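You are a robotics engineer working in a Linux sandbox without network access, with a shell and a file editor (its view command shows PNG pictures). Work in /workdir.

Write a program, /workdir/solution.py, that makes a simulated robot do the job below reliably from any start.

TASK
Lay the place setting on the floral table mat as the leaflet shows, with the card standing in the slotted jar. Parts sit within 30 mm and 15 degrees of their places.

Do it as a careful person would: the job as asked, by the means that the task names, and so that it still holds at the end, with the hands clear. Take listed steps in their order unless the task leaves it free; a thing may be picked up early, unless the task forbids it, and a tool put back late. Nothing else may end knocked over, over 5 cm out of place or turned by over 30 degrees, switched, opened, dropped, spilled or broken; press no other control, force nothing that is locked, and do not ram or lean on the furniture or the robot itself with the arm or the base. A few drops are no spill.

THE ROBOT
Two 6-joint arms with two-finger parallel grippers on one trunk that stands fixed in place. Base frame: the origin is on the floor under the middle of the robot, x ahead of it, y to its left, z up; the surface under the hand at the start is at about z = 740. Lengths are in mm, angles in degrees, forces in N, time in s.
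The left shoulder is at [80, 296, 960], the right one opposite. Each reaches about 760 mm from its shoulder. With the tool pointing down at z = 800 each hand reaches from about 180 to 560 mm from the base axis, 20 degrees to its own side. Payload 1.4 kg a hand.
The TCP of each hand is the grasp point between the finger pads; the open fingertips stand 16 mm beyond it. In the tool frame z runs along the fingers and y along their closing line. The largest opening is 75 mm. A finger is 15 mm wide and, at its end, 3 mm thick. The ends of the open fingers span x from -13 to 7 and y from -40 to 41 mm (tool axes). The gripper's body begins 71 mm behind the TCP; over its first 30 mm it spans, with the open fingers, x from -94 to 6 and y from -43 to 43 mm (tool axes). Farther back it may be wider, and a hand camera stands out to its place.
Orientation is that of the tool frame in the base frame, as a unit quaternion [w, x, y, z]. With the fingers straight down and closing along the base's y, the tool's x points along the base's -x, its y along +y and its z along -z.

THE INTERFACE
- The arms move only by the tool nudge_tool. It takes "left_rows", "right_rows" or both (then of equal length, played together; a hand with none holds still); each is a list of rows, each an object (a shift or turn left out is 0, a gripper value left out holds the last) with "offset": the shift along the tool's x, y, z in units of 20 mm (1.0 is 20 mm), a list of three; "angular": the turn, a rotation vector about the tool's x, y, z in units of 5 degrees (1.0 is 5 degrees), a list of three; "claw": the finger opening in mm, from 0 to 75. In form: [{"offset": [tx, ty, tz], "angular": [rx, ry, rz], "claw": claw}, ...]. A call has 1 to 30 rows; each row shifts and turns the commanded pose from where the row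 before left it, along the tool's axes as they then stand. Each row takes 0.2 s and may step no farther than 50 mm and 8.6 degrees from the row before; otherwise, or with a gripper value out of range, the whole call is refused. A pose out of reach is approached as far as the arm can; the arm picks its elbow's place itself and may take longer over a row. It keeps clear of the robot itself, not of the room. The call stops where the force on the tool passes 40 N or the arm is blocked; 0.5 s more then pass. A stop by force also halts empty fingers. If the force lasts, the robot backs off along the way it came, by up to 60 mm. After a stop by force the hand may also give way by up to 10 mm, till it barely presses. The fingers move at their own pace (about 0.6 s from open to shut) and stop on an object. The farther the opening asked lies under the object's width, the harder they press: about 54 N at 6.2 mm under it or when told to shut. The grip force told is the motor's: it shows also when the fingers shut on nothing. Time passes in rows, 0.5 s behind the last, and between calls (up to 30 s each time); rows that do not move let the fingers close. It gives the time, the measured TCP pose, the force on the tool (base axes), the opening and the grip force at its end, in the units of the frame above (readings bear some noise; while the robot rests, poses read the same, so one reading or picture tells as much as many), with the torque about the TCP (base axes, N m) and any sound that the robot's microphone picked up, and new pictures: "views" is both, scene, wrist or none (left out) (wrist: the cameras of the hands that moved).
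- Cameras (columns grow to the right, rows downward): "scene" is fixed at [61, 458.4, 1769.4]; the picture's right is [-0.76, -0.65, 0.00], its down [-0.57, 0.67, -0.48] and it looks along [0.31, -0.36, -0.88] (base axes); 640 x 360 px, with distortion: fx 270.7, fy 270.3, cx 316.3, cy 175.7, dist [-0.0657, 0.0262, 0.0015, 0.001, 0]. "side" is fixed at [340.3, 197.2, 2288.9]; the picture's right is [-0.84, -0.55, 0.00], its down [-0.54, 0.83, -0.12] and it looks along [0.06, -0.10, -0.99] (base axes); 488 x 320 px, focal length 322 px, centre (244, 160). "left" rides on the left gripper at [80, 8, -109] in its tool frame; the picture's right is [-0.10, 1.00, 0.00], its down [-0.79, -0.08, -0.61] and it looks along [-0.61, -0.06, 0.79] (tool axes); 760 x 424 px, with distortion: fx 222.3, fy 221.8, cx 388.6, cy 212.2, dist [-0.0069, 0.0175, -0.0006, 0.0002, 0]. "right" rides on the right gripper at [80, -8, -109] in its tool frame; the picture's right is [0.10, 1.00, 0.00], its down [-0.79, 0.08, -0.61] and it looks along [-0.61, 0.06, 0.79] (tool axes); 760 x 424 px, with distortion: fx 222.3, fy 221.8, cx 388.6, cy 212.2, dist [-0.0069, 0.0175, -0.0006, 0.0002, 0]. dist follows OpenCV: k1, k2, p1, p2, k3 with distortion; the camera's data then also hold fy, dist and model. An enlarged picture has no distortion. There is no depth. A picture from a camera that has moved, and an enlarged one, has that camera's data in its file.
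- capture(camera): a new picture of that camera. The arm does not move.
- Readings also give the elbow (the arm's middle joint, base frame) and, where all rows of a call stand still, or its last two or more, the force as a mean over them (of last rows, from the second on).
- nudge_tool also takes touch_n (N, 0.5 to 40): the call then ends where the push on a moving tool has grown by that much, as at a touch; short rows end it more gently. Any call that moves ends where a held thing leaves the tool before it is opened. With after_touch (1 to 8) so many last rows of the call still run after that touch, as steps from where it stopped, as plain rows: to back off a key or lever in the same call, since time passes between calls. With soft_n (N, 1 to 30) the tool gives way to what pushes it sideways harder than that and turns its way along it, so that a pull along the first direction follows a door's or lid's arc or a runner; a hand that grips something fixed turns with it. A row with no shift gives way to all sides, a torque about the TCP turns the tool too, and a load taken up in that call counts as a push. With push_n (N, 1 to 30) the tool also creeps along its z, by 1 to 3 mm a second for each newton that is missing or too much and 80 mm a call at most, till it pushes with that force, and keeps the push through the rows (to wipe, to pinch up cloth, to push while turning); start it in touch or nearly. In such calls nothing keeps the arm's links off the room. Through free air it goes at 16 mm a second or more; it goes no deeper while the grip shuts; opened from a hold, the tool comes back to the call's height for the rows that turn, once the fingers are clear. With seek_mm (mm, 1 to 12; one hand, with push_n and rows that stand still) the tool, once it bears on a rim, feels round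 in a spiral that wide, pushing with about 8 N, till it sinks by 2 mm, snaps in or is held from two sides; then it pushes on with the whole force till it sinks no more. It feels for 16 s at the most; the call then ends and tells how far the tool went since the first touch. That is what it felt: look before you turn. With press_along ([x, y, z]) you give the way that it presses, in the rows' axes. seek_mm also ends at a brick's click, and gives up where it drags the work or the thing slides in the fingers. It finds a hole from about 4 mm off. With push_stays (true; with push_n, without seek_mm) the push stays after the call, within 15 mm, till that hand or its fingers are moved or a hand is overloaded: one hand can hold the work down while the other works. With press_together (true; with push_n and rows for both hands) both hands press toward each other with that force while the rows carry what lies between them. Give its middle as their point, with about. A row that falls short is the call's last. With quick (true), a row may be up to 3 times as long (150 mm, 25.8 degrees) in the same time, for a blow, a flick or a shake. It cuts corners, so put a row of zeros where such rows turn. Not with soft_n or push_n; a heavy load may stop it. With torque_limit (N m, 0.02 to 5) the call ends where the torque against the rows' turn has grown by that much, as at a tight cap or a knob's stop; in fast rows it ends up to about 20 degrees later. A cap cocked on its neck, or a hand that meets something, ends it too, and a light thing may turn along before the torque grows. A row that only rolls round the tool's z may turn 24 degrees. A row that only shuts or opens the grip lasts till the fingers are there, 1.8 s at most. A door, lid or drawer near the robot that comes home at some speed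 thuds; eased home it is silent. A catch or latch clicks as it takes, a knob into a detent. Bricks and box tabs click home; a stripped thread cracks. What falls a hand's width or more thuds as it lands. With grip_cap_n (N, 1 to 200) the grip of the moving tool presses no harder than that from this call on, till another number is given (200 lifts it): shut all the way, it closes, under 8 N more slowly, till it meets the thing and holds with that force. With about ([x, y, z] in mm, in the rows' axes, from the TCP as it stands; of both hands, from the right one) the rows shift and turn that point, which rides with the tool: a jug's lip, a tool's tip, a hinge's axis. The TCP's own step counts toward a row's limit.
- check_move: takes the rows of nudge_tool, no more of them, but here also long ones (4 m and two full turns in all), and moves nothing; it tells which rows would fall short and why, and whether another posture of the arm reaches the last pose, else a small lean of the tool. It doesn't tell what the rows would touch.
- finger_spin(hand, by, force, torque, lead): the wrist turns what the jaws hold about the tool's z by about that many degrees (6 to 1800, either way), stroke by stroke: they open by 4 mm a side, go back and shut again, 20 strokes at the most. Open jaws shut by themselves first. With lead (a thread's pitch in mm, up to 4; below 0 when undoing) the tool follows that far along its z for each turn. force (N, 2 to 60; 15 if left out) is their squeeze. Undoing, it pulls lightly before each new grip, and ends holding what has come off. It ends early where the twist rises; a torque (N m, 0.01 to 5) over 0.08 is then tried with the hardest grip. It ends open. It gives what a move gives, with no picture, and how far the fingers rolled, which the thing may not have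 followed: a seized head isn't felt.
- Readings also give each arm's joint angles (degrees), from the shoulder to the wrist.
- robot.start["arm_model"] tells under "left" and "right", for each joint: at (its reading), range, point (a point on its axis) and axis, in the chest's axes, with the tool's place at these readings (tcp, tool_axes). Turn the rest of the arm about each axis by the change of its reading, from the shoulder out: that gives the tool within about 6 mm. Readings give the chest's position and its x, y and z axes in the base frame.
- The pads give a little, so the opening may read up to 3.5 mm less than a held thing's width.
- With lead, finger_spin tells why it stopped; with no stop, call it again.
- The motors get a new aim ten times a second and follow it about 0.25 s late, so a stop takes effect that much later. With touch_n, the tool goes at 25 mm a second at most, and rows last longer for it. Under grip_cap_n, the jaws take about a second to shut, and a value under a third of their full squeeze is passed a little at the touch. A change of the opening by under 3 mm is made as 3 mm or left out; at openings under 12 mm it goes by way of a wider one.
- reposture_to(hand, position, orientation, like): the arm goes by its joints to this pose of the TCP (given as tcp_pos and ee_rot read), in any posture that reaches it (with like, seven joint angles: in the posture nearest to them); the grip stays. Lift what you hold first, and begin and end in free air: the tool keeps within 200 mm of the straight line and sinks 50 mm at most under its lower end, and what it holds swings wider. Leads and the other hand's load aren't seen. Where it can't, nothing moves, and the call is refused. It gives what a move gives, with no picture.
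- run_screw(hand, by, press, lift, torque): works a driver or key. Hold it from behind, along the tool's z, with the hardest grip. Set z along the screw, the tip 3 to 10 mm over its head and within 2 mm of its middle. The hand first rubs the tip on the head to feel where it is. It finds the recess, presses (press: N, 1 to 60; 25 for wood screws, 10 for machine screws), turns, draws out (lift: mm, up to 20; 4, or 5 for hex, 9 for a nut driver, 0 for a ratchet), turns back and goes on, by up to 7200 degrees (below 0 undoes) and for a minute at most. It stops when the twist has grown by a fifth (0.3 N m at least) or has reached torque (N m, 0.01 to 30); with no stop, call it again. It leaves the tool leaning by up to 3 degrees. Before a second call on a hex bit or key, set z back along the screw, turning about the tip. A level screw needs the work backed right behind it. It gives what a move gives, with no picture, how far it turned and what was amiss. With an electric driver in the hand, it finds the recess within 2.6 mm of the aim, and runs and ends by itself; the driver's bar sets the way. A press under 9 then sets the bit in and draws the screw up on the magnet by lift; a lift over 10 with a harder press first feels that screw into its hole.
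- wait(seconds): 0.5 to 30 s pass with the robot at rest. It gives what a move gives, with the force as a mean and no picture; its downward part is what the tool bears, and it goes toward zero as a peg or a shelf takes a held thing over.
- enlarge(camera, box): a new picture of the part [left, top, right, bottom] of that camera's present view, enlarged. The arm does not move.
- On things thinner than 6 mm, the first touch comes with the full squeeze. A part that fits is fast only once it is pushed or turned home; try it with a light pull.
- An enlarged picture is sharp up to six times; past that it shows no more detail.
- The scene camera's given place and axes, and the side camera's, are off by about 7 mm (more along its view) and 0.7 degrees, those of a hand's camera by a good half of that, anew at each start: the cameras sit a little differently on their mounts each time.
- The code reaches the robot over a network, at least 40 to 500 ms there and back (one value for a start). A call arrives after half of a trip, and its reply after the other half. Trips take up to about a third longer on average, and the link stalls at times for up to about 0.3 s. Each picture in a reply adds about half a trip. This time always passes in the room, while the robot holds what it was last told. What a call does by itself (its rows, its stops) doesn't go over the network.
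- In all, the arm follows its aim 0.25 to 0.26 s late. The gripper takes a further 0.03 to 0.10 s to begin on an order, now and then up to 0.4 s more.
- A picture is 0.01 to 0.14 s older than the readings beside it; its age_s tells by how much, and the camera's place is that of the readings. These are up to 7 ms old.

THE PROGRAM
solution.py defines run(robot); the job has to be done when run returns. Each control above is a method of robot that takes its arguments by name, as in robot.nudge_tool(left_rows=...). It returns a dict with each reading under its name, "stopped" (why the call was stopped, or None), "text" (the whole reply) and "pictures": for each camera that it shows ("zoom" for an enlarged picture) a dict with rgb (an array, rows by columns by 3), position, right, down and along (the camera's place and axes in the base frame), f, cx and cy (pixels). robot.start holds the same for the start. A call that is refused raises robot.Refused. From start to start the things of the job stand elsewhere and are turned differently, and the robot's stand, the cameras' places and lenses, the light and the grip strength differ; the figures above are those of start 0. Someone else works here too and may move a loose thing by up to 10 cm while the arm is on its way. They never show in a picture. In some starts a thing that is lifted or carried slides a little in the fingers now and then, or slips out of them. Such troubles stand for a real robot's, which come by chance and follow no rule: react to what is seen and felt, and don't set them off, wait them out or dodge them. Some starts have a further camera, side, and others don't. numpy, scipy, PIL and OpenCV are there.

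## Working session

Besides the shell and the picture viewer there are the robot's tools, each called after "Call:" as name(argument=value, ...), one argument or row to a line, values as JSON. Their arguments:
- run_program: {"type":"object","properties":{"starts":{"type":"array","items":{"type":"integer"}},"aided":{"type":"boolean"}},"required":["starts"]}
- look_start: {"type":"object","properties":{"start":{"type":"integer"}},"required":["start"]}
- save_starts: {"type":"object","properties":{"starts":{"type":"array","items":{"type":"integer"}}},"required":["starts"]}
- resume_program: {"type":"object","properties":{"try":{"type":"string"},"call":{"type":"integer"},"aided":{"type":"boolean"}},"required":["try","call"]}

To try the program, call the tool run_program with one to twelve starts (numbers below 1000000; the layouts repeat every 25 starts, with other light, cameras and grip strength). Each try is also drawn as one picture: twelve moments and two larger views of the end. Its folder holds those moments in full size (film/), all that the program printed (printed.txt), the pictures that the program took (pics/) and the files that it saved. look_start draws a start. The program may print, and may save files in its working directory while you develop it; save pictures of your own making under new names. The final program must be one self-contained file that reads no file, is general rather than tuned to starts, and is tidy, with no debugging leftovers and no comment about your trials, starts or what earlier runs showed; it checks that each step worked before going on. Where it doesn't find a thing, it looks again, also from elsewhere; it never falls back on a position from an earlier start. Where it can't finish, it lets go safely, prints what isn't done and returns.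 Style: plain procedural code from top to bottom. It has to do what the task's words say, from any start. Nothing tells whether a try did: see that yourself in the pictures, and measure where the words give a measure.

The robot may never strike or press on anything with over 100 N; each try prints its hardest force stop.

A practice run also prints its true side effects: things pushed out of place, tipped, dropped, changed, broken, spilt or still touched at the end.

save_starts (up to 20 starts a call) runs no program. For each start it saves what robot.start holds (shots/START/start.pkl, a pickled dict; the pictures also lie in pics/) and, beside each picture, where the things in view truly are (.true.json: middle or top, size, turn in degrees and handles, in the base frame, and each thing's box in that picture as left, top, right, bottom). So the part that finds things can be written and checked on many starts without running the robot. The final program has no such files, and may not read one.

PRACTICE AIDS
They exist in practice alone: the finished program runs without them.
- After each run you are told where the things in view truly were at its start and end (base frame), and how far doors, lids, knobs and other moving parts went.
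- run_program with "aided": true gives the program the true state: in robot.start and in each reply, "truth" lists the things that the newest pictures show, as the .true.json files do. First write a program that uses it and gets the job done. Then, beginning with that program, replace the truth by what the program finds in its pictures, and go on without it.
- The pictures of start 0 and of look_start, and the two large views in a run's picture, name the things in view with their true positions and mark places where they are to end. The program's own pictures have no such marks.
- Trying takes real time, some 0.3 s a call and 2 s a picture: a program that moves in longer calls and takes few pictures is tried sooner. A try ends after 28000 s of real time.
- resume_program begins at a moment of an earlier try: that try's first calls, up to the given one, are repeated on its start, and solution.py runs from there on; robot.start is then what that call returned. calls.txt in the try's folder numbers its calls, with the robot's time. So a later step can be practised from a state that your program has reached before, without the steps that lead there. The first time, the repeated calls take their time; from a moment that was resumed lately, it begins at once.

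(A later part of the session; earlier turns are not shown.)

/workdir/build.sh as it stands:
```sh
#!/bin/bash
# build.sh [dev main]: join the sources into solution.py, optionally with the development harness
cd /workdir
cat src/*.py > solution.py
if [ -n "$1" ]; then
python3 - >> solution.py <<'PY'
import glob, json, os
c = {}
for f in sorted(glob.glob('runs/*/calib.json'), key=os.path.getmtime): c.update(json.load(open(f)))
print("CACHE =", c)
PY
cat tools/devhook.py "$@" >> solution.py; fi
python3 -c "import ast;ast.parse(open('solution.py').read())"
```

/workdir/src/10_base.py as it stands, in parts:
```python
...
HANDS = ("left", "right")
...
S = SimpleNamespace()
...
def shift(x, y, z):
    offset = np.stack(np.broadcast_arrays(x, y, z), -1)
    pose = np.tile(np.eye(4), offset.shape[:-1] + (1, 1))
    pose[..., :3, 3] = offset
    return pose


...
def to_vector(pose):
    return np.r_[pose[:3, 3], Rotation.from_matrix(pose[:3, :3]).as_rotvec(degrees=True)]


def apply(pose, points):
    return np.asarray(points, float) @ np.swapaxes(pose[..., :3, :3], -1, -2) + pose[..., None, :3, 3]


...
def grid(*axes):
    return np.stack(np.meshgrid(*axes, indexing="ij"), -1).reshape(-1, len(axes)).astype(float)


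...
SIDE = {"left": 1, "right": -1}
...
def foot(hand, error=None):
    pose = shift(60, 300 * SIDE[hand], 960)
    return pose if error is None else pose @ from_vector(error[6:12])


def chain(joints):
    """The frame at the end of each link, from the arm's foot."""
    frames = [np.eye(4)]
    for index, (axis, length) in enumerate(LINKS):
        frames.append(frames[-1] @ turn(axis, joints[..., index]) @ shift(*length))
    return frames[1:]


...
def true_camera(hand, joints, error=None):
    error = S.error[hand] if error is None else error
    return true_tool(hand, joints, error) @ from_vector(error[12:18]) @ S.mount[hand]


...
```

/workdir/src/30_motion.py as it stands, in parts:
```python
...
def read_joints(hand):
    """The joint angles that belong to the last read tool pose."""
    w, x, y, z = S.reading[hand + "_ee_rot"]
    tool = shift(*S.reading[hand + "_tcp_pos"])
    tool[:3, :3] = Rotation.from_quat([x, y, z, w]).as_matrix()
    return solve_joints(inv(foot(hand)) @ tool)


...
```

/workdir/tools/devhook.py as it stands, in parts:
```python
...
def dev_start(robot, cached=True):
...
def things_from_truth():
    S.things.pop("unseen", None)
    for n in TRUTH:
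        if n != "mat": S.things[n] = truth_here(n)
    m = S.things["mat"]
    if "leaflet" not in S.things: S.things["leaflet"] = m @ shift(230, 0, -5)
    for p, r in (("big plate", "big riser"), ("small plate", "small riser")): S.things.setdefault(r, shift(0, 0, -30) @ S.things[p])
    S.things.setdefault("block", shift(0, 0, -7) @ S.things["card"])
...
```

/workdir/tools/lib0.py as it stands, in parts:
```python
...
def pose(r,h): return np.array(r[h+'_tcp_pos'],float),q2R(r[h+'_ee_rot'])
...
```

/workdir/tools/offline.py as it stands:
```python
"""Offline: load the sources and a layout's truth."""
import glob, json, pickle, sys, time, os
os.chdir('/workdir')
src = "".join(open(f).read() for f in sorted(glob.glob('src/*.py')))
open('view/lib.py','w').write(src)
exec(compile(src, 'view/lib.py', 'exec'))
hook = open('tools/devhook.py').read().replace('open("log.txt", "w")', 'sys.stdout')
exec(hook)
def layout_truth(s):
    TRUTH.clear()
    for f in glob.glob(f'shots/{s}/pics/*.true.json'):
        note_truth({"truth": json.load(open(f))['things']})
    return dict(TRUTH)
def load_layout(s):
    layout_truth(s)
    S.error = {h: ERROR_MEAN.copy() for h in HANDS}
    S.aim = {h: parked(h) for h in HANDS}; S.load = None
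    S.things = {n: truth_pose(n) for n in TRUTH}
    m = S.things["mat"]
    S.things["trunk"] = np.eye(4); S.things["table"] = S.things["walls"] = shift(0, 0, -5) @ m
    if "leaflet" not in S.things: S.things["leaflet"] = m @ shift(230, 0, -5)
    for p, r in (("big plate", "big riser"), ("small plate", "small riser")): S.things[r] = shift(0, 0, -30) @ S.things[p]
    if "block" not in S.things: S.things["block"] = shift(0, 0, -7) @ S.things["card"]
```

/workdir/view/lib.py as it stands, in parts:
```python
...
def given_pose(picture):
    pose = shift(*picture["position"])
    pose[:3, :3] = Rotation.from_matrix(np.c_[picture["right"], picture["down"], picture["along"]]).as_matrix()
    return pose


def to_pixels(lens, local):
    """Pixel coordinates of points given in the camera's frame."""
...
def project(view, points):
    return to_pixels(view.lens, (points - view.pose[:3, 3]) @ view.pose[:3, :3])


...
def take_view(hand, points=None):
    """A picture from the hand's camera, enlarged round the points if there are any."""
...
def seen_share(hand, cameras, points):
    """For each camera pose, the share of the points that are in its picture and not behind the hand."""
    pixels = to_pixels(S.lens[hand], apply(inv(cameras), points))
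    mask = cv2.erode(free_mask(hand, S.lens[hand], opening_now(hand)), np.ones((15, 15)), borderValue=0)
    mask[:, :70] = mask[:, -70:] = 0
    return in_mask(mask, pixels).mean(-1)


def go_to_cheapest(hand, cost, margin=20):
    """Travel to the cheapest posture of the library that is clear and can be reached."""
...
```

Call:
run_program(
  starts=[5,17],
)

```text
start 5: the program ran to its end; ended at 124 s after 107 calls; force stops 0; side effects: none; picture: runs/013_start5/film.png
truly, at the start (base frame, mm): blue-rimmed plate middle [328.0, 353.0, 780.0], turned -96.0 degrees; small lattice plate middle [257.0, -419.0, 780.0], turned -65.0 degrees; blue floral bowl middle [513.0, -355.0, 774.0], turned 161.0 degrees; bamboo fork middle [518.0, 399.0, 764.0], turned 180.0 degrees; bamboo spoon middle [655.0, 314.0, 746.0], turned 170.0 degrees; green glass middle [692.0, -477.0, 790.0], turned 62.0 degrees; slotted jar middle [527.0, 229.0, 761.0], turned -111.0 degrees; green-edged card middle [607.0, 208.0, 774.0], turned -75.0 degrees; plate riser middle [328.0, 353.0, 755.0], turned -96.0 degrees; cutlery rest middle [545.0, 396.0, 749.0], turned -90.0 degrees; floral table mat middle [366.0, -50.0, 742.0], turned -90.0 degrees; card block middle [607.0, 208.0, 750.0], turned -75.0 degrees; place setting leaflet middle [721.0, -89.0, 873.0], turned -89.0 degrees
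truly, at the end (base frame, mm): blue-rimmed plate middle [328.0, 353.0, 780.0], turned -96.0 degrees; small lattice plate middle [257.0, -419.0, 780.0], turned -65.0 degrees; blue floral bowl middle [513.0, -355.0, 774.0], turned 161.0 degrees; bamboo fork middle [518.0, 399.0, 764.0], turned 180.0 degrees; bamboo spoon middle [655.0, 314.0, 746.0], turned 170.0 degrees; green glass middle [692.0, -477.0, 790.0], turned 62.0 degrees; slotted jar middle [527.0, 229.0, 761.0], turned -111.0 degrees; green-edged card middle [607.0, 208.0, 774.0], turned -75.0 degrees; cutlery rest middle [545.0, 396.0, 749.0], turned -90.0 degrees; floral table mat middle [366.0, -50.0, 742.0], turned -90.0 degrees

start 17: the program ran to its end; ended at 147 s after 107 calls; force stops 0; side effects: none; picture: runs/013_start17/film.png
truly, at the start (base frame, mm): blue-rimmed plate middle [277.0, 394.0, 780.0], turned -77.0 degrees; small lattice plate middle [254.0, -368.0, 780.0], turned -97.0 degrees; blue floral bowl middle [494.0, -313.0, 774.0], turned 89.0 degrees; bamboo fork middle [512.0, 453.0, 764.0], turned 179.0 degrees; bamboo spoon middle [566.0, 453.0, 764.0], turned 179.0 degrees; green glass middle [493.0, -451.0, 790.0], turned -36.0 degrees; slotted jar middle [540.0, 316.0, 761.0], turned -176.0 degrees; green-edged card middle [710.0, 232.0, 774.0], turned -103.0 degrees; floral table mat middle [366.0, 0.0, 742.0], turned -90.0 degrees; place setting leaflet middle [721.0, -68.0, 873.0], turned -92.0 degrees; cutlery rest middle [539.0, 450.0, 749.0], turned -91.0 degrees
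truly, at the end (base frame, mm): blue-rimmed plate middle [277.0, 394.0, 780.0], turned -77.0 degrees; small lattice plate middle [254.0, -368.0, 780.0], turned -97.0 degrees; blue floral bowl middle [494.0, -313.0, 774.0], turned 89.0 degrees; bamboo fork middle [512.0, 453.0, 764.0], turned 179.0 degrees; bamboo spoon middle [566.0, 453.0, 764.0], turned 179.0 degrees; green glass middle [493.0, -451.0, 790.0], turned -36.0 degrees; slotted jar middle [540.0, 316.0, 761.0], turned -176.0 degrees; green-edged card middle [710.0, 232.0, 774.0], turned -103.0 degrees; cutlery rest middle [539.0, 450.0, 749.0], turned -91.0 degrees
```

```bash
cd /workdir && tail -22 runs/013_start5/log.txt | cut -c1-200; python3 - <<'EOF'
import pickle,numpy as np
import matplotlib; matplotlib.use('Agg'); import matplotlib.pyplot as plt
fig,ax=plt.subplots(4,6,figsize=(18,10))
for k,s in enumerate((5,17)):
    R=pickle.load(open(f'/workdir/runs/013_start{s}/fric.pkl','rb'))
    for h,hand in enumerate(('left','right')):
        r=[x for x in R if x['hand']==hand][:-1]
        for p in range(3):
            rr=r[17*p:17*p+17]; q0=rr[0]['cmd']
            for j in range(6):
                ax[2*k+h,j].plot([x['read'][j]-x['cmd'][j] for x in rr],'.-'); ax[2*k+h,j].grid(True); ax[2*k+h,j].set_title(f"s{s} {hand} J{j+1}",fontsize=9)
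plt.tight_layout(); plt.savefig('/workdir/view/a.png',dpi=80)
EOF
```

```text
#105 t121 r n1 [ 399.2 -214.5  886.3] miss [-2.1 -0.6 -3.1] q [ 13.  13. 113.  35.  -5.  -5.] F [-0.9, -1.4, -0.7] op 74.9 0.0   
#106 t123 r n8 [ 260.6 -391.6 1008.6] miss [ 1.8  1.6 -1.8] q [-24. -12. 108.  72.   0.  -0.] F [0.6, -0.2, 0.2] op 74.9 0.2   
#107 reposture_to {'hand': 'left', 'position': [263.0, 393.7, 1010.3], 'orientation': [0.103, -0.216, 0.971, 0.025]}
123.3 clock: 124.1
left_tcp_pos: [263.0, 393.7, 1010.3]
left_ee_rot: [0.103, -0.216, 0.971, 0.026]
left_force: [0.2, 1.2, 0.2]
left_torque: [0.01, -0.03, 0.0]
left_opening: 74.9
left_grip_force: 0.1
left_joint angles: [-24.6, -11.7, 0.0, 107.2, 72.3, 90.4, 0.5]
left_elbow: [30.1, 286.1, 1219.0]
right_tcp_pos: [262.9, -392.2, 1006.2]
right_ee_rot: [0.101, 0.209, 0.972, -0.023]
right_force: [0.2, -0.5, 0.2]
right_torque: [0.0, 0.01, 0.01]
right_opening: 74.9
right_grip_force: 0.0
right_joint angles: [-24.4, -11.8, 0.0, 108.2, 71.7, 90.0, -0.1]
right_elbow: [29.0, -286.1, 1218.0]
chest position: [0.0, 0.0, 960.1]
chest axes: [[1.0, 0.0, 0.0], [0.0, 1.0, 0.0], [0.0, 0.0, 1.0]]Traceback (most recent call last):
  File "<stdin>", line 2, in <module>
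ModuleNotFoundError: No module named 'matplotlib'
```

View /workdir/view/a.png

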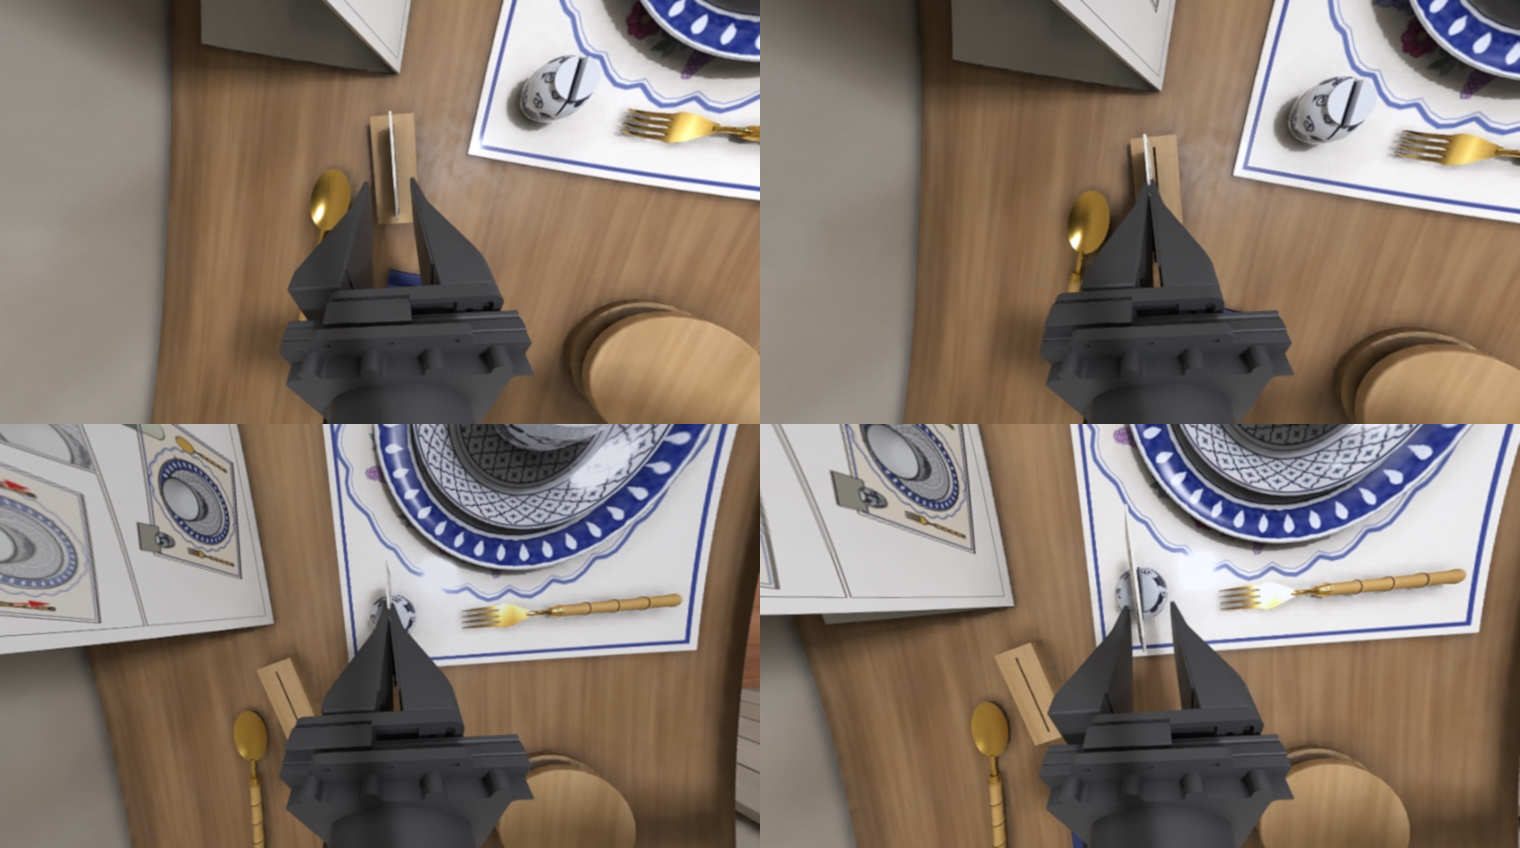

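```bash
cd /workdir && python3 - <<'EOF'
import pickle,numpy as np
np.set_printoptions(precision=2,suppress=True,linewidth=200)
for k,s in enumerate((5,17)):
    R=pickle.load(open(f'/workdir/runs/013_start{s}/fric.pkl','rb'))
    for h,hand in enumerate(('left','right')):
        r=[x for x in R if x['hand']==hand][:-1]
        for p in range(3):
            rr=r[17*p:17*p+17]; e=np.array([x['read']-x['cmd'] for x in rr])
            if s==5 and hand=='left' and p==0: print(np.c_[[0 if x['tag']=='arrive' else x['tag'] for x in rr],e])
            up=e[7:12].mean(0); dn=e[14:].mean(0)
            print(s,hand,p,'bias',(up+dn)/2,'fric slow',np.abs(dn-up)/2,'fast',np.abs(e[3]-e[2])/2)
EOF
```

```text
[[ 0.    0.16 -0.29  0.28 -0.06 -0.09  0.3 ]
 [-4.    1.15  3.32  1.58  7.07 -0.73  1.7 ]
 [ 0.   -0.21 -0.22 -0.96  0.05 -0.   -0.22]
 [-4.    1.29  3.4   1.18  7.41 -0.6   1.75]
 [-3.5   0.86  2.92  0.83  6.1  -1.37  0.9 ]
 [-3.    0.59  2.5   0.4   4.83 -1.49  0.57]
 [-2.5   0.51  1.88  0.45  3.1  -1.1   0.03]
 [-2.    0.35  1.38  0.36  1.66 -0.8  -0.18]
 [-1.5   0.11  0.9  -0.04  0.54 -0.58 -0.23]
 [-1.   -0.02  0.35 -0.48 -0.02 -0.17 -0.01]
 [-0.5  -0.01  0.02 -0.4  -0.38 -0.21 -0.41]
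 [ 0.   -0.11 -0.05 -0.74  0.03 -0.05 -0.1 ]
 [-0.5   0.1   0.34 -0.58  0.33 -0.05  0.33]
 [-1.    0.37  0.71 -0.    0.13  0.43  0.15]
 [-1.5   0.31  0.65  0.07  0.86  0.19  0.33]
 [-2.    0.61  1.05  0.51  2.05  0.54  0.9 ]
 [-2.5   0.73  1.56  0.93  3.03  0.22  1.03]]
5 left 0 bias [ 0.31  0.8   0.12  1.17 -0.02  0.28] fric slow [0.24 0.28 0.38 0.81 0.34 0.47] fast [0.75 1.81 1.07 3.68 0.3  0.98]
5 left 1 bias [ 0.05  0.17 -0.22  0.17  0.06 -0.08] fric slow [0.14 0.43 0.16 0.34 0.14 0.18] fast [0.17 0.63 0.22 0.54 0.3  0.36]
5 left 2 bias [ 0.03  0.14 -0.02  0.01  0.02 -0.09] fric slow [0.14 0.35 0.2  0.14 0.22 0.23] fast [0.12 0.27 0.23 0.34 0.24 0.29]
5 right 0 bias [ 0.    0.12  0.01  0.1   0.07 -0.04] fric slow [0.2  0.49 0.23 0.23 0.31 0.24] fast [0.31 1.28 0.78 1.67 0.53 0.06]
5 right 1 bias [ 0.06  0.01  0.27 -0.13  0.14  0.09] fric slow [0.14 0.42 0.13 0.38 0.24 0.2 ] fast [0.1  0.48 0.26 0.34 0.23 0.07]
5 right 2 bias [-0.05  0.1   0.11 -0.14 -0.03 -0.03] fric slow [0.19 0.48 0.01 0.25 0.28 0.25] fast [0.32 0.29 0.27 0.14 0.33 0.38]
17 left 0 bias [ 0.13  0.18  0.19 -0.01  0.02  0.01] fric slow [0.11 0.4  0.1  0.2  0.24 0.19] fast [0.63 1.15 1.28 2.38 0.33 0.33]
17 left 1 bias [ 0.14  0.19 -0.09  0.08  0.08 -0.03] fric slow [0.19 0.57 0.07 0.32 0.31 0.24] fast [0.09 0.53 0.35 0.48 0.24 0.35]
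17 left 2 bias [ 0.08  0.04 -0.03  0.03  0.02  0.03] fric slow [0.19 0.27 0.13 0.26 0.26 0.21] fast [0.01 0.31 0.03 0.25 0.23 0.09]
17 right 0 bias [ 0.07 -0.2   0.54 -0.11  0.06 -0.16] fric slow [0.13 0.36 0.35 0.14 0.19 0.17] fast [0.09 0.38 0.02 0.18 0.27 0.27]
17 right 1 bias [ 0.04 -0.04  0.12  0.01  0.05  0.01] fric slow [0.15 0.59 0.29 0.45 0.3  0.17] fast [0.09 0.02 0.77 0.33 0.13 0.05]
17 right 2 bias [-0.14 -0.03  0.08  0.02 -0.06 -0.2 ] fric slow [0.12 0.36 0.14 0.16 0.09 0.17] fast [0.27 0.06 0.38 0.22 0.24 0.34]
```

```bash
cd /workdir && ls runs/012_start5/pics | grep png | sed -n 10,22p | tr '\n' ' '; grep -n "^#3[3-9]\|^#4[01]" runs/012_start5/log.txt | cut -c1-400; python3 - <<'EOF'
import cv2,numpy as np,glob
f=sorted(glob.glob('/workdir/runs/012_start5/pics/*.png'))
f=[x for x in f if 40<=int(x.split('/')[-1][:3])<=52]
print(f)
a=cv2.imread([x for x in f if 'left' in x][-1]); b=cv2.imread([x for x in f if 'side' in x][-1])
cv2.imwrite('/workdir/view/a.png',np.hstack([a,cv2.resize(b[60:260,150:400],(530,424))]))
EOF
```

```text
027_side.png 029_side.png 032_side.png 033_right.png 039_left.png 047_side.png 048_left.png 055_side.png 056_left.png 060_side.png 062_side.png 064_side.png 065_left.png 47:#33 capture {'camera': 'left'}
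48:#34 t52 l n4 [ 260.4 -327.   785.2] miss [1.2 1.2 1.4] q [-61.  73.  65. -21.  33. -74.] F [1.1, -1.0, -0.1] op 23.8 0.2   
49:#35 t53 l n1 [ 260.9 -326.4  783.2] miss [ 1.7  1.8 -0.5] q [-61.  73.  65. -22.  33. -73.] F [-0.4, 2.2, 1.2] op 3.4 53.1   
50:#36 t54 l n4 [ 260.7 -326.8  783.9] miss [1.5 0.6 2.4] q [-61.  73.  65. -22.  33. -73.] F [0.6, -2.4, -5.4] op 3.4 53.1   
51:#37 t56 l n6 [ 260.6 -323.5  788.6] miss [  1.4   4.7 -20.2] q [-61.  71.  67. -19.  31. -73.] F [0.6, -3.8, -6.6] op 3.4 53.0   
52:#38 t57 l n2 [ 260.4 -323.2  791.2] miss [  1.2   5.  -17.6] q [-61.  70.  67. -18.  31. -73.] F [1.0, -3.5, -8.8] op 3.4 52.7   
53:#39 t59 l n2 [ 261.5 -321.2  784.8] miss [  2.3   7.  -24. ] q [-61.  70.  67. -18.  30. -71.] F [-1.1, -0.2, -0.8] op 3.4 52.7  stopped in row 2 (left hand): the arm was blocked; the commanded pose is now the measured one ['stops so far: 1', 'stopped in row 2 (left hand): the arm was blocked; the commanded pose is now the measured one']
55:#40 capture {'camera': 'side'}
57:#41 capture {'camera': 'left'}
['/workdir/runs/012_start5/pics/047_side.png', '/workdir/runs/012_start5/pics/048_left.png']
```

View /workdir/view/a.png

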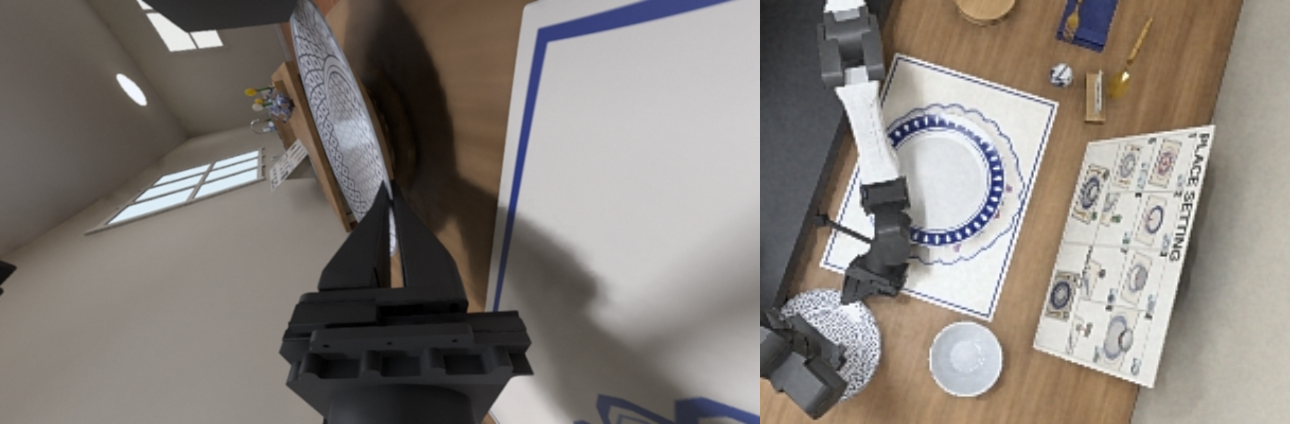

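```bash
cd /workdir && cat > tools/main_q.py <<'EOF'
def run(robot):
    S.robot = robot; S.reading = robot.start
    q = read_joints("left"); T = foot("left") @ chain(q)[-1]
    def rows(d):
        s = to_vector(inv(T) @ shift(*d) @ T); return [{"offset": (s[:3] / 20).tolist()}]
    for d in ((0,0,10),(0,0,25),(0,0,50),(0,0,100),(20,0,50),(40,0,50),(-20,0,0),(-40,0,0)):
        print(d, robot.check_move(left_rows=rows(d))["text"][-330:])
    for k in range(4):
        r = robot.nudge_tool(left_rows=rows((0,0,10)) + [{}] * 3); print(r["left_tcp_pos"], r["left_force"], r["left_torque"], r["left_joint angles"], r["stopped"])
    robot.enlarge(camera="side", box=[140,100,260,220]); robot.capture(camera="scene"); robot.capture(camera="right")
EOF
./build.sh tools/main_q.py
```

```text
(no output)
```

Call:
resume_program(
  try="012_start5",
  call=36,
  aided=true,
)

```text
start 5: the program ran to its end; ended at 61 s after 15 calls; force stops 0; side effects: lay salad is still touched; picture: runs/014_start5/film.png
truly, at the start (base frame, mm): blue-rimmed plate middle [328.0, 353.0, 780.0], turned -96.0 degrees; small lattice plate middle [257.0, -419.0, 780.0], turned -65.0 degrees; blue floral bowl middle [513.0, -355.0, 774.0], turned 161.0 degrees; bamboo fork middle [518.0, 399.0, 764.0], turned 180.0 degrees; bamboo spoon middle [655.0, 314.0, 746.0], turned 170.0 degrees; green glass middle [692.0, -477.0, 790.0], turned 62.0 degrees; slotted jar middle [527.0, 229.0, 761.0], turned -111.0 degrees; green-edged card middle [607.0, 208.0, 774.0], turned -75.0 degrees; plate riser middle [328.0, 353.0, 755.0], turned -96.0 degrees; cutlery rest middle [545.0, 396.0, 749.0], turned -90.0 degrees; floral table mat middle [366.0, -50.0, 742.0],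 turned -90.0 degrees; card block middle [607.0, 208.0, 750.0], turned -75.0 degrees; place setting leaflet middle [721.0, -89.0, 873.0], turned -89.0 degrees
truly, at the end (base frame, mm): blue-rimmed plate middle [356.0, -48.0, 755.0], turned -122.0 degrees; small lattice plate middle [259.0, -412.0, 783.0], turned -62.0 degrees; blue floral bowl middle [513.0, -355.0, 774.0], turned 161.0 degrees; bamboo fork middle [518.0, 399.0, 764.0], turned 180.0 degrees; bamboo spoon middle [655.0, 314.0, 746.0], turned 170.0 degrees; green glass middle [692.0, -477.0, 790.0], turned 62.0 degrees; slotted jar middle [527.0, 229.0, 761.0], turned -111.0 degrees; green-edged card middle [607.0, 208.0, 774.0], turned -75.0 degrees; floral table mat middle [366.0, -50.0, 742.0], turned -90.0 degrees
(0, 0, 10) every row is in reach
(0, 0, 25) every row is in reach
(0, 0, 50) every row is in reach
(0, 0, 100) every row is in reach
(20, 0, 50) every row is in reach
(40, 0, 50) every row is in reach
(-20, 0, 0) left hand would fall short: row 1 (row 1: the arm would meet the robot's body; short by 5.0 mm and 0.0 degrees; no clear posture reaches the last pose from here; it does with the tool turned by [-9.0, 4.0, -11.0] degrees about the base axes)
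(-40, 0, 0) left hand would fall short: row 1 (row 1: the arm would meet the robot's body; short by 25.0 mm and 0.0 degrees; no clear posture reaches the last pose from here; it does with the tool turned by [-9.0, 4.0, -11.0] degrees about the base axes)
[263.1, -323.4, 797.4] [1.1, -2.1, -5.5] [0.37, -0.29, -0.03] [61.0, 72.2, 0.0, 66.2, -21.2, 57.7, 72.7] None
[263.4, -321.2, 799.5] [1.6, -2.2, -5.6] [0.37, -0.32, -0.04] [61.0, 71.1, 0.0, 67.2, -20.2, 58.4, 72.7] None
[263.9, -319.0, 802.1] [1.6, -2.0, -6.9] [0.46, -0.41, 0.08] [61.1, 69.8, 0.0, 68.4, -19.2, 59.3, 72.5] None
[264.9, -317.4, 804.4] [1.0, -2.4, -8.2] [0.42, -0.54, 0.07] [61.0, 68.9, 0.0, 68.8, -17.9, 59.8, 72.0] None
```

```bash
cd /workdir && ls runs/014_start5/pics runs/014_start5/film; python3 - <<'EOF'
import cv2,numpy as np,glob
f=sorted(glob.glob('/workdir/runs/014_start5/pics/*.png'))[-3:]
ims=[cv2.resize(cv2.imread(x),(760,424)) for x in f]
g=sorted(glob.glob('/workdir/runs/014_start5/film/*'))
ims.append(cv2.resize(cv2.imread(g[-3]),(760,424)))
cv2.imwrite('/workdir/view/a.png',np.vstack([np.hstack(ims[i:i+2]) for i in (0,2)]))
EOF
```

```text
runs/014_start5/film:
00_0s.png
01_10s.png
02_16s.png
03_26s.png
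04_32s.png
05_38s.png
06_38s.png
07_48s.png
08_54s.png
09_60s.png
10_61s.png
11_61s.png

runs/014_start5/pics:
058_zoom.json
058_zoom.png
059_scene.json
059_scene.png
060_right.json
060_right.png
```

View /workdir/view/a.png

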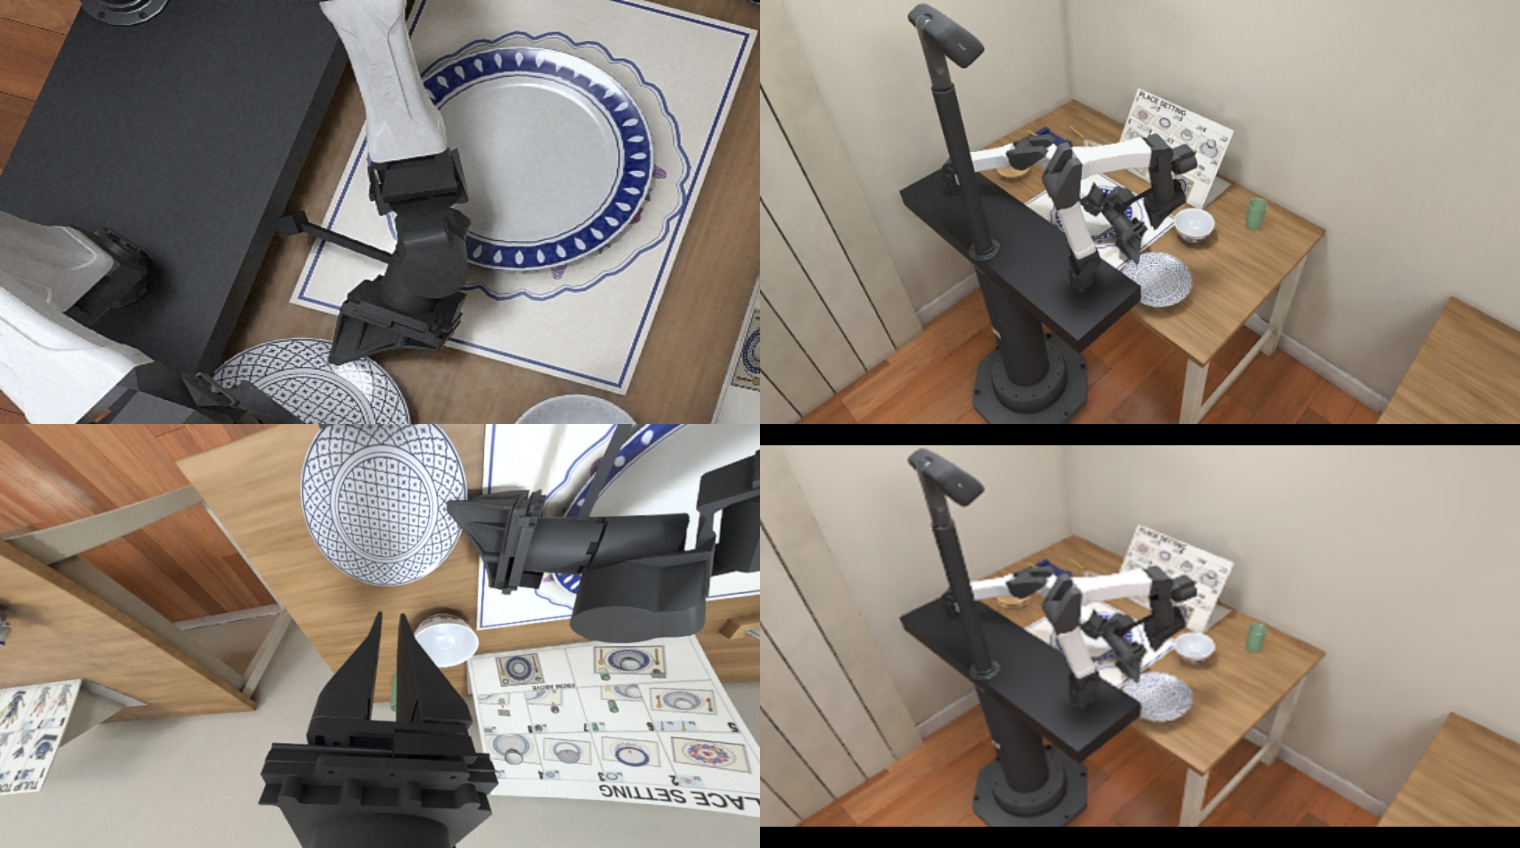

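```bash
cd /workdir && cat > /tmp/t.py <<'EOF'
exec(open('/workdir/tools/offline.py').read())
def load(f):
    j=json.load(open(f+'.json')); im=cv2.imread(f+'.png'); return j,im
out=[]
for f in ('runs/014_start5/pics/058_zoom','runs/014_start5/pics/059_scene'):
    j,im=load(f); 
    k=1 if 'zoom' in f else 3
    im=cv2.resize(im,None,fx=k,fy=k,interpolation=cv2.INTER_CUBIC)
    P=given_pose(j)
    def pr(p): return (to_pixels(j,apply(inv(P),np.array(p,float)))+0.5)*k-0.5
    def poly(p,c):
        p=np.array(p,float); pts=np.vstack([np.linspace(a,b,20) for a,b in zip(p,np.roll(p,-1,0))])
        cv2.polylines(im,[pr(pts).astype(np.int32)],True,c,1)
    poly([(191,-280,745),(541,-280,745),(541,180,745),(191,180,745)],(0,0,255))
    for z,c in ((860,(0,255,0)),(800,(255,255,0))): poly([(160,-450,z),(160,450,z),(-100,450,z),(-100,-450,z)],c)
    if k==3: im=im[200:960,300:1200]
    out.append(cv2.resize(im,(im.shape[1]*760//im.shape[0],760)))
cv2.imwrite('view/a.png',np.hstack(out))
EOF
python3 /tmp/t.py
```

```text
(no output)
```

View /workdir/view/a.png

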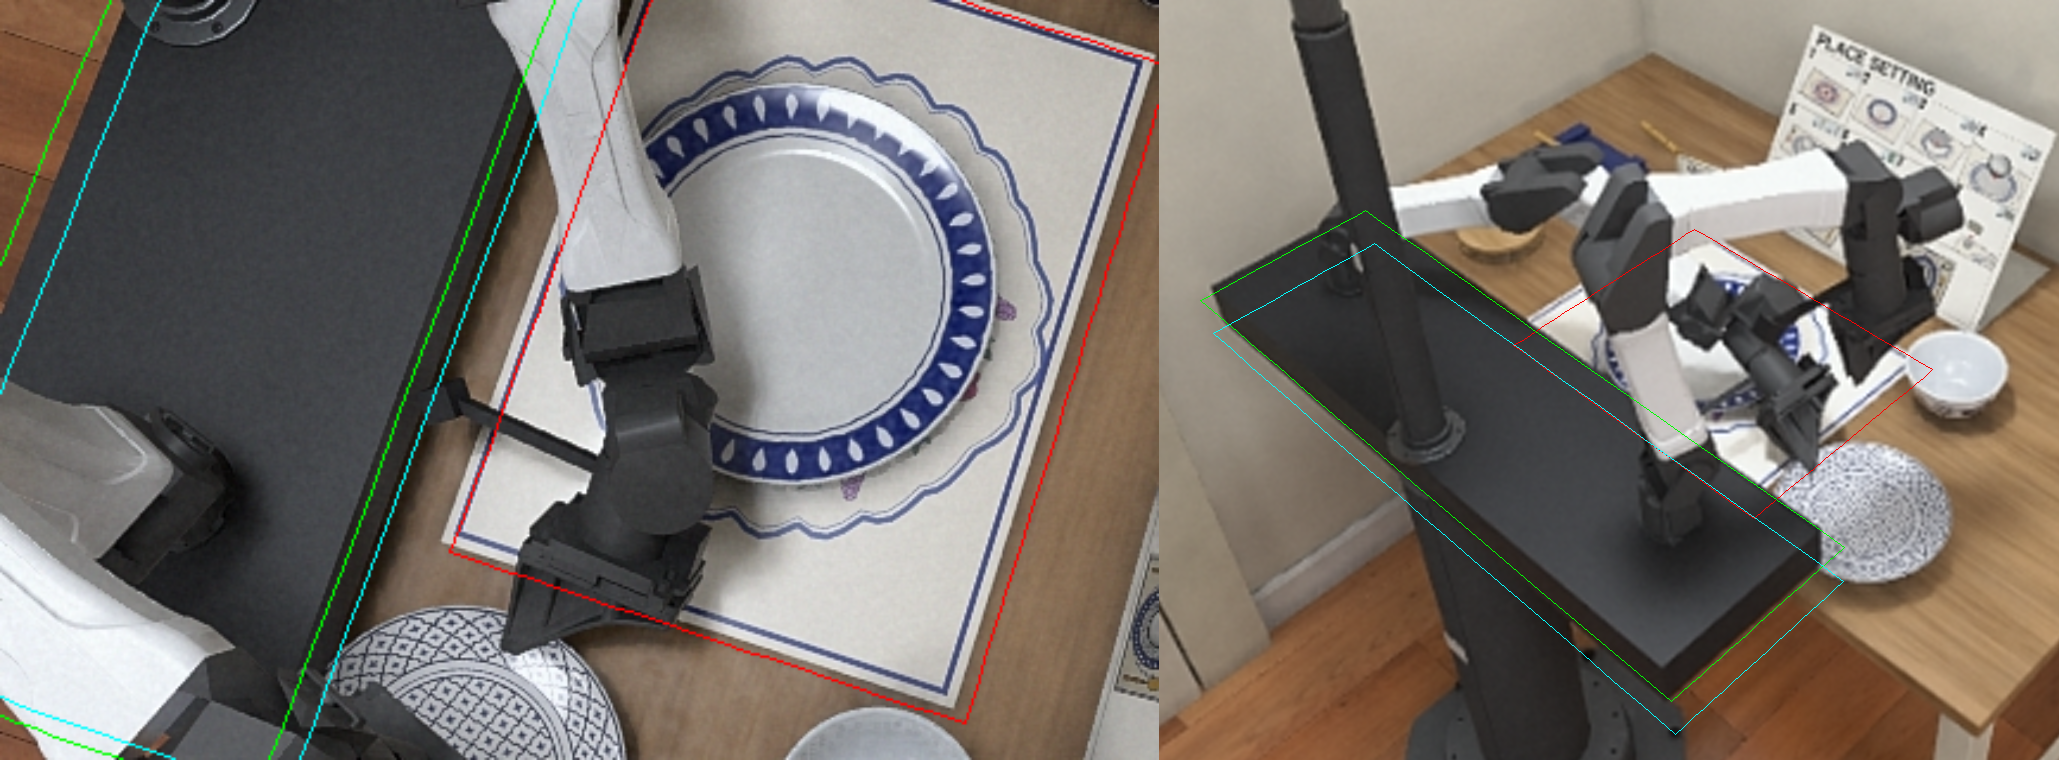

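```bash
cd /workdir && sed -i 's/"trunk": .*/"trunk": (((-110, -450, 798), (162, 450, 862)), ((-110, -100, 0), (110, 100, 800)), ((-70, -40, 860), (20, 40, 1800))),/' src/20_room.py && cat > tools/main_q.py <<'EOF'
@guarded
def run(robot):
    dev_start(robot); things_from_truth()
    for hand in HANDS:
        s = SIDE[hand]
        pts = np.array([(160, s * 450, 800), (160, s * 450, 860), (160, s * 250, 800)], float)
        cams = true_camera(hand, S.library[hand])
        share = seen_share(hand, cams, pts)
        for want in ((400, s * 300, 900), (350, s * 560, 900), (300, s * 450, 1100)):
            go_to_cheapest(hand, np.where(share == 1, norm(cams[:, :3, 3] - want, axis=1), np.inf))
            take_view(hand)
EOF
./build.sh tools/main_q.py
```

```text
(no output)
```

Call:
run_program(
  starts=[5],
  aided=true,
)

```text
start 5: the program ran to its end; ended at 30 s after 15 calls; force stops 0; side effects: none; picture: runs/015_start5/film.png
truly, at the start (base frame, mm): blue-rimmed plate middle [328.0, 353.0, 780.0], turned -96.0 degrees; small lattice plate middle [257.0, -419.0, 780.0], turned -65.0 degrees; blue floral bowl middle [513.0, -355.0, 774.0], turned 161.0 degrees; bamboo fork middle [518.0, 399.0, 764.0], turned 180.0 degrees; bamboo spoon middle [655.0, 314.0, 746.0], turned 170.0 degrees; green glass middle [692.0, -477.0, 790.0], turned 62.0 degrees; slotted jar middle [527.0, 229.0, 761.0], turned -111.0 degrees; green-edged card middle [607.0, 208.0, 774.0], turned -75.0 degrees; plate riser middle [328.0, 353.0, 755.0], turned -96.0 degrees; cutlery rest middle [545.0, 396.0, 749.0], turned -90.0 degrees; floral table mat middle [366.0, -50.0, 742.0], turned -90.0 degrees; card block middle [607.0, 208.0, 750.0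], turned -75.0 degrees; place setting leaflet middle [721.0, -89.0, 873.0], turned -89.0 degrees
truly, at the end (base frame, mm): blue-rimmed plate middle [328.0, 353.0, 780.0], turned -96.0 degrees; small lattice plate middle [257.0, -419.0, 780.0], turned -65.0 degrees; blue floral bowl middle [513.0, -355.0, 774.0], turned 161.0 degrees; bamboo fork middle [518.0, 399.0, 764.0], turned 180.0 degrees; bamboo spoon middle [655.0, 314.0, 746.0], turned 170.0 degrees; green glass middle [692.0, -477.0, 790.0], turned 62.0 degrees; slotted jar middle [527.0, 229.0, 761.0], turned -111.0 degrees; green-edged card middle [607.0, 208.0, 774.0], turned -75.0 degrees; cutlery rest middle [545.0, 396.0, 749.0], turned -90.0 degrees; floral table mat middle [366.0, -50.0, 742.0], turned -90.0 degrees
```

```bash
cd /workdir && cat >> tools/offline.py <<'EOF'
def last_run():
    return sorted(glob.glob('runs/*'), key=os.path.getmtime)[-1]
def load_views(d):
    """Views of a try, with their pictures."""
    D = pickle.load(open(d + '/views.pkl', 'rb')); out = []
    files = {}
    for f in sorted(glob.glob(d + '/pics/*.json')):
        if 'true' in f: continue
        j = json.load(open(f)); files.setdefault((tuple(np.round(j['position'], 1)), round(j['f'], 1), round(j['cx'], 1), round(j['cy'], 1)), []).append(f[:-5] + '.png')
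    for e in D['views']:
        v = SimpleNamespace(**e['view']); l = v.lens
        fs = files[(tuple(np.round(l['position'], 1)), round(l['f'], 1), round(l['cx'], 1), round(l['cy'], 1))]
        v.file = fs.pop(0) if len(fs) > 1 else fs[0]
        l['rgb'] = cv2.imread(v.file)[..., ::-1]; v.rgb = l['rgb'].astype(np.float32)
        v.free = np.unpackbits(v.free)[:v.shape[0] * v.shape[1]].reshape(v.shape); v.truth = e['truth']; v.things = e['things']; v.tag = e['tag']; v.call = e['call']
        out.append(v)
    S.error, S.mount, S.things, S.load = D['error'], D['mount'], D['things'], None
    return out, D
def draw(im, v, p, c=(0, 255, 0), closed=True):
    p = np.array(p, float); q = np.roll(p, -1, 0)
    pts = np.vstack([np.linspace(a, b, 12) for a, b in list(zip(p, q))[:None if closed else -1]])
    cv2.polylines(im, [(project(v, pts) * 16).astype(np.int32)], False, c, 1, cv2.LINE_AA, 4)
def montage(ims, cols, size=None, out='view/a.png'):
    ims = [cv2.resize(i, size or ims[0].shape[1::-1], interpolation=cv2.INTER_AREA) for i in ims]
    while len(ims) % cols: ims.append(np.zeros_like(ims[0]))
    cv2.imwrite(out, np.vstack([np.hstack(ims[i:i + cols]) for i in range(0, len(ims), cols)]))
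def bgr(v): return np.ascontiguousarray(v.lens['rgb'][..., ::-1])
EOF
cat > /tmp/t.py <<'EOF'
exec(open('/workdir/tools/offline.py').read())
V,D=load_views(last_run()); ims=[]
for v in V:
    im=np.clip(255*(bgr(v)/255.)**0.6,0,255).astype(np.uint8); s=SIDE[v.hand]
    draw(im,v,[(160,s*100,800),(160,s*450,800),(160,s*450,860),(160,s*100,860)],(0,255,0),False)
    draw(im,v,[(160,s*450,860),(50,s*450,860)],(0,255,0),False)
    ims.append(im); print(v.pose[:3,3])
montage(ims,2)
EOF
python3 /tmp/t.py
```

```text
[431.7 375.6 974.4]
[214.2 539.5 981.2]
[ 283.4  459.3 1103.3]
[ 450.7 -315.5 1006.3]
[ 258.6 -626.9  953.3]
[ 304.9 -444.7 1098.7]
```

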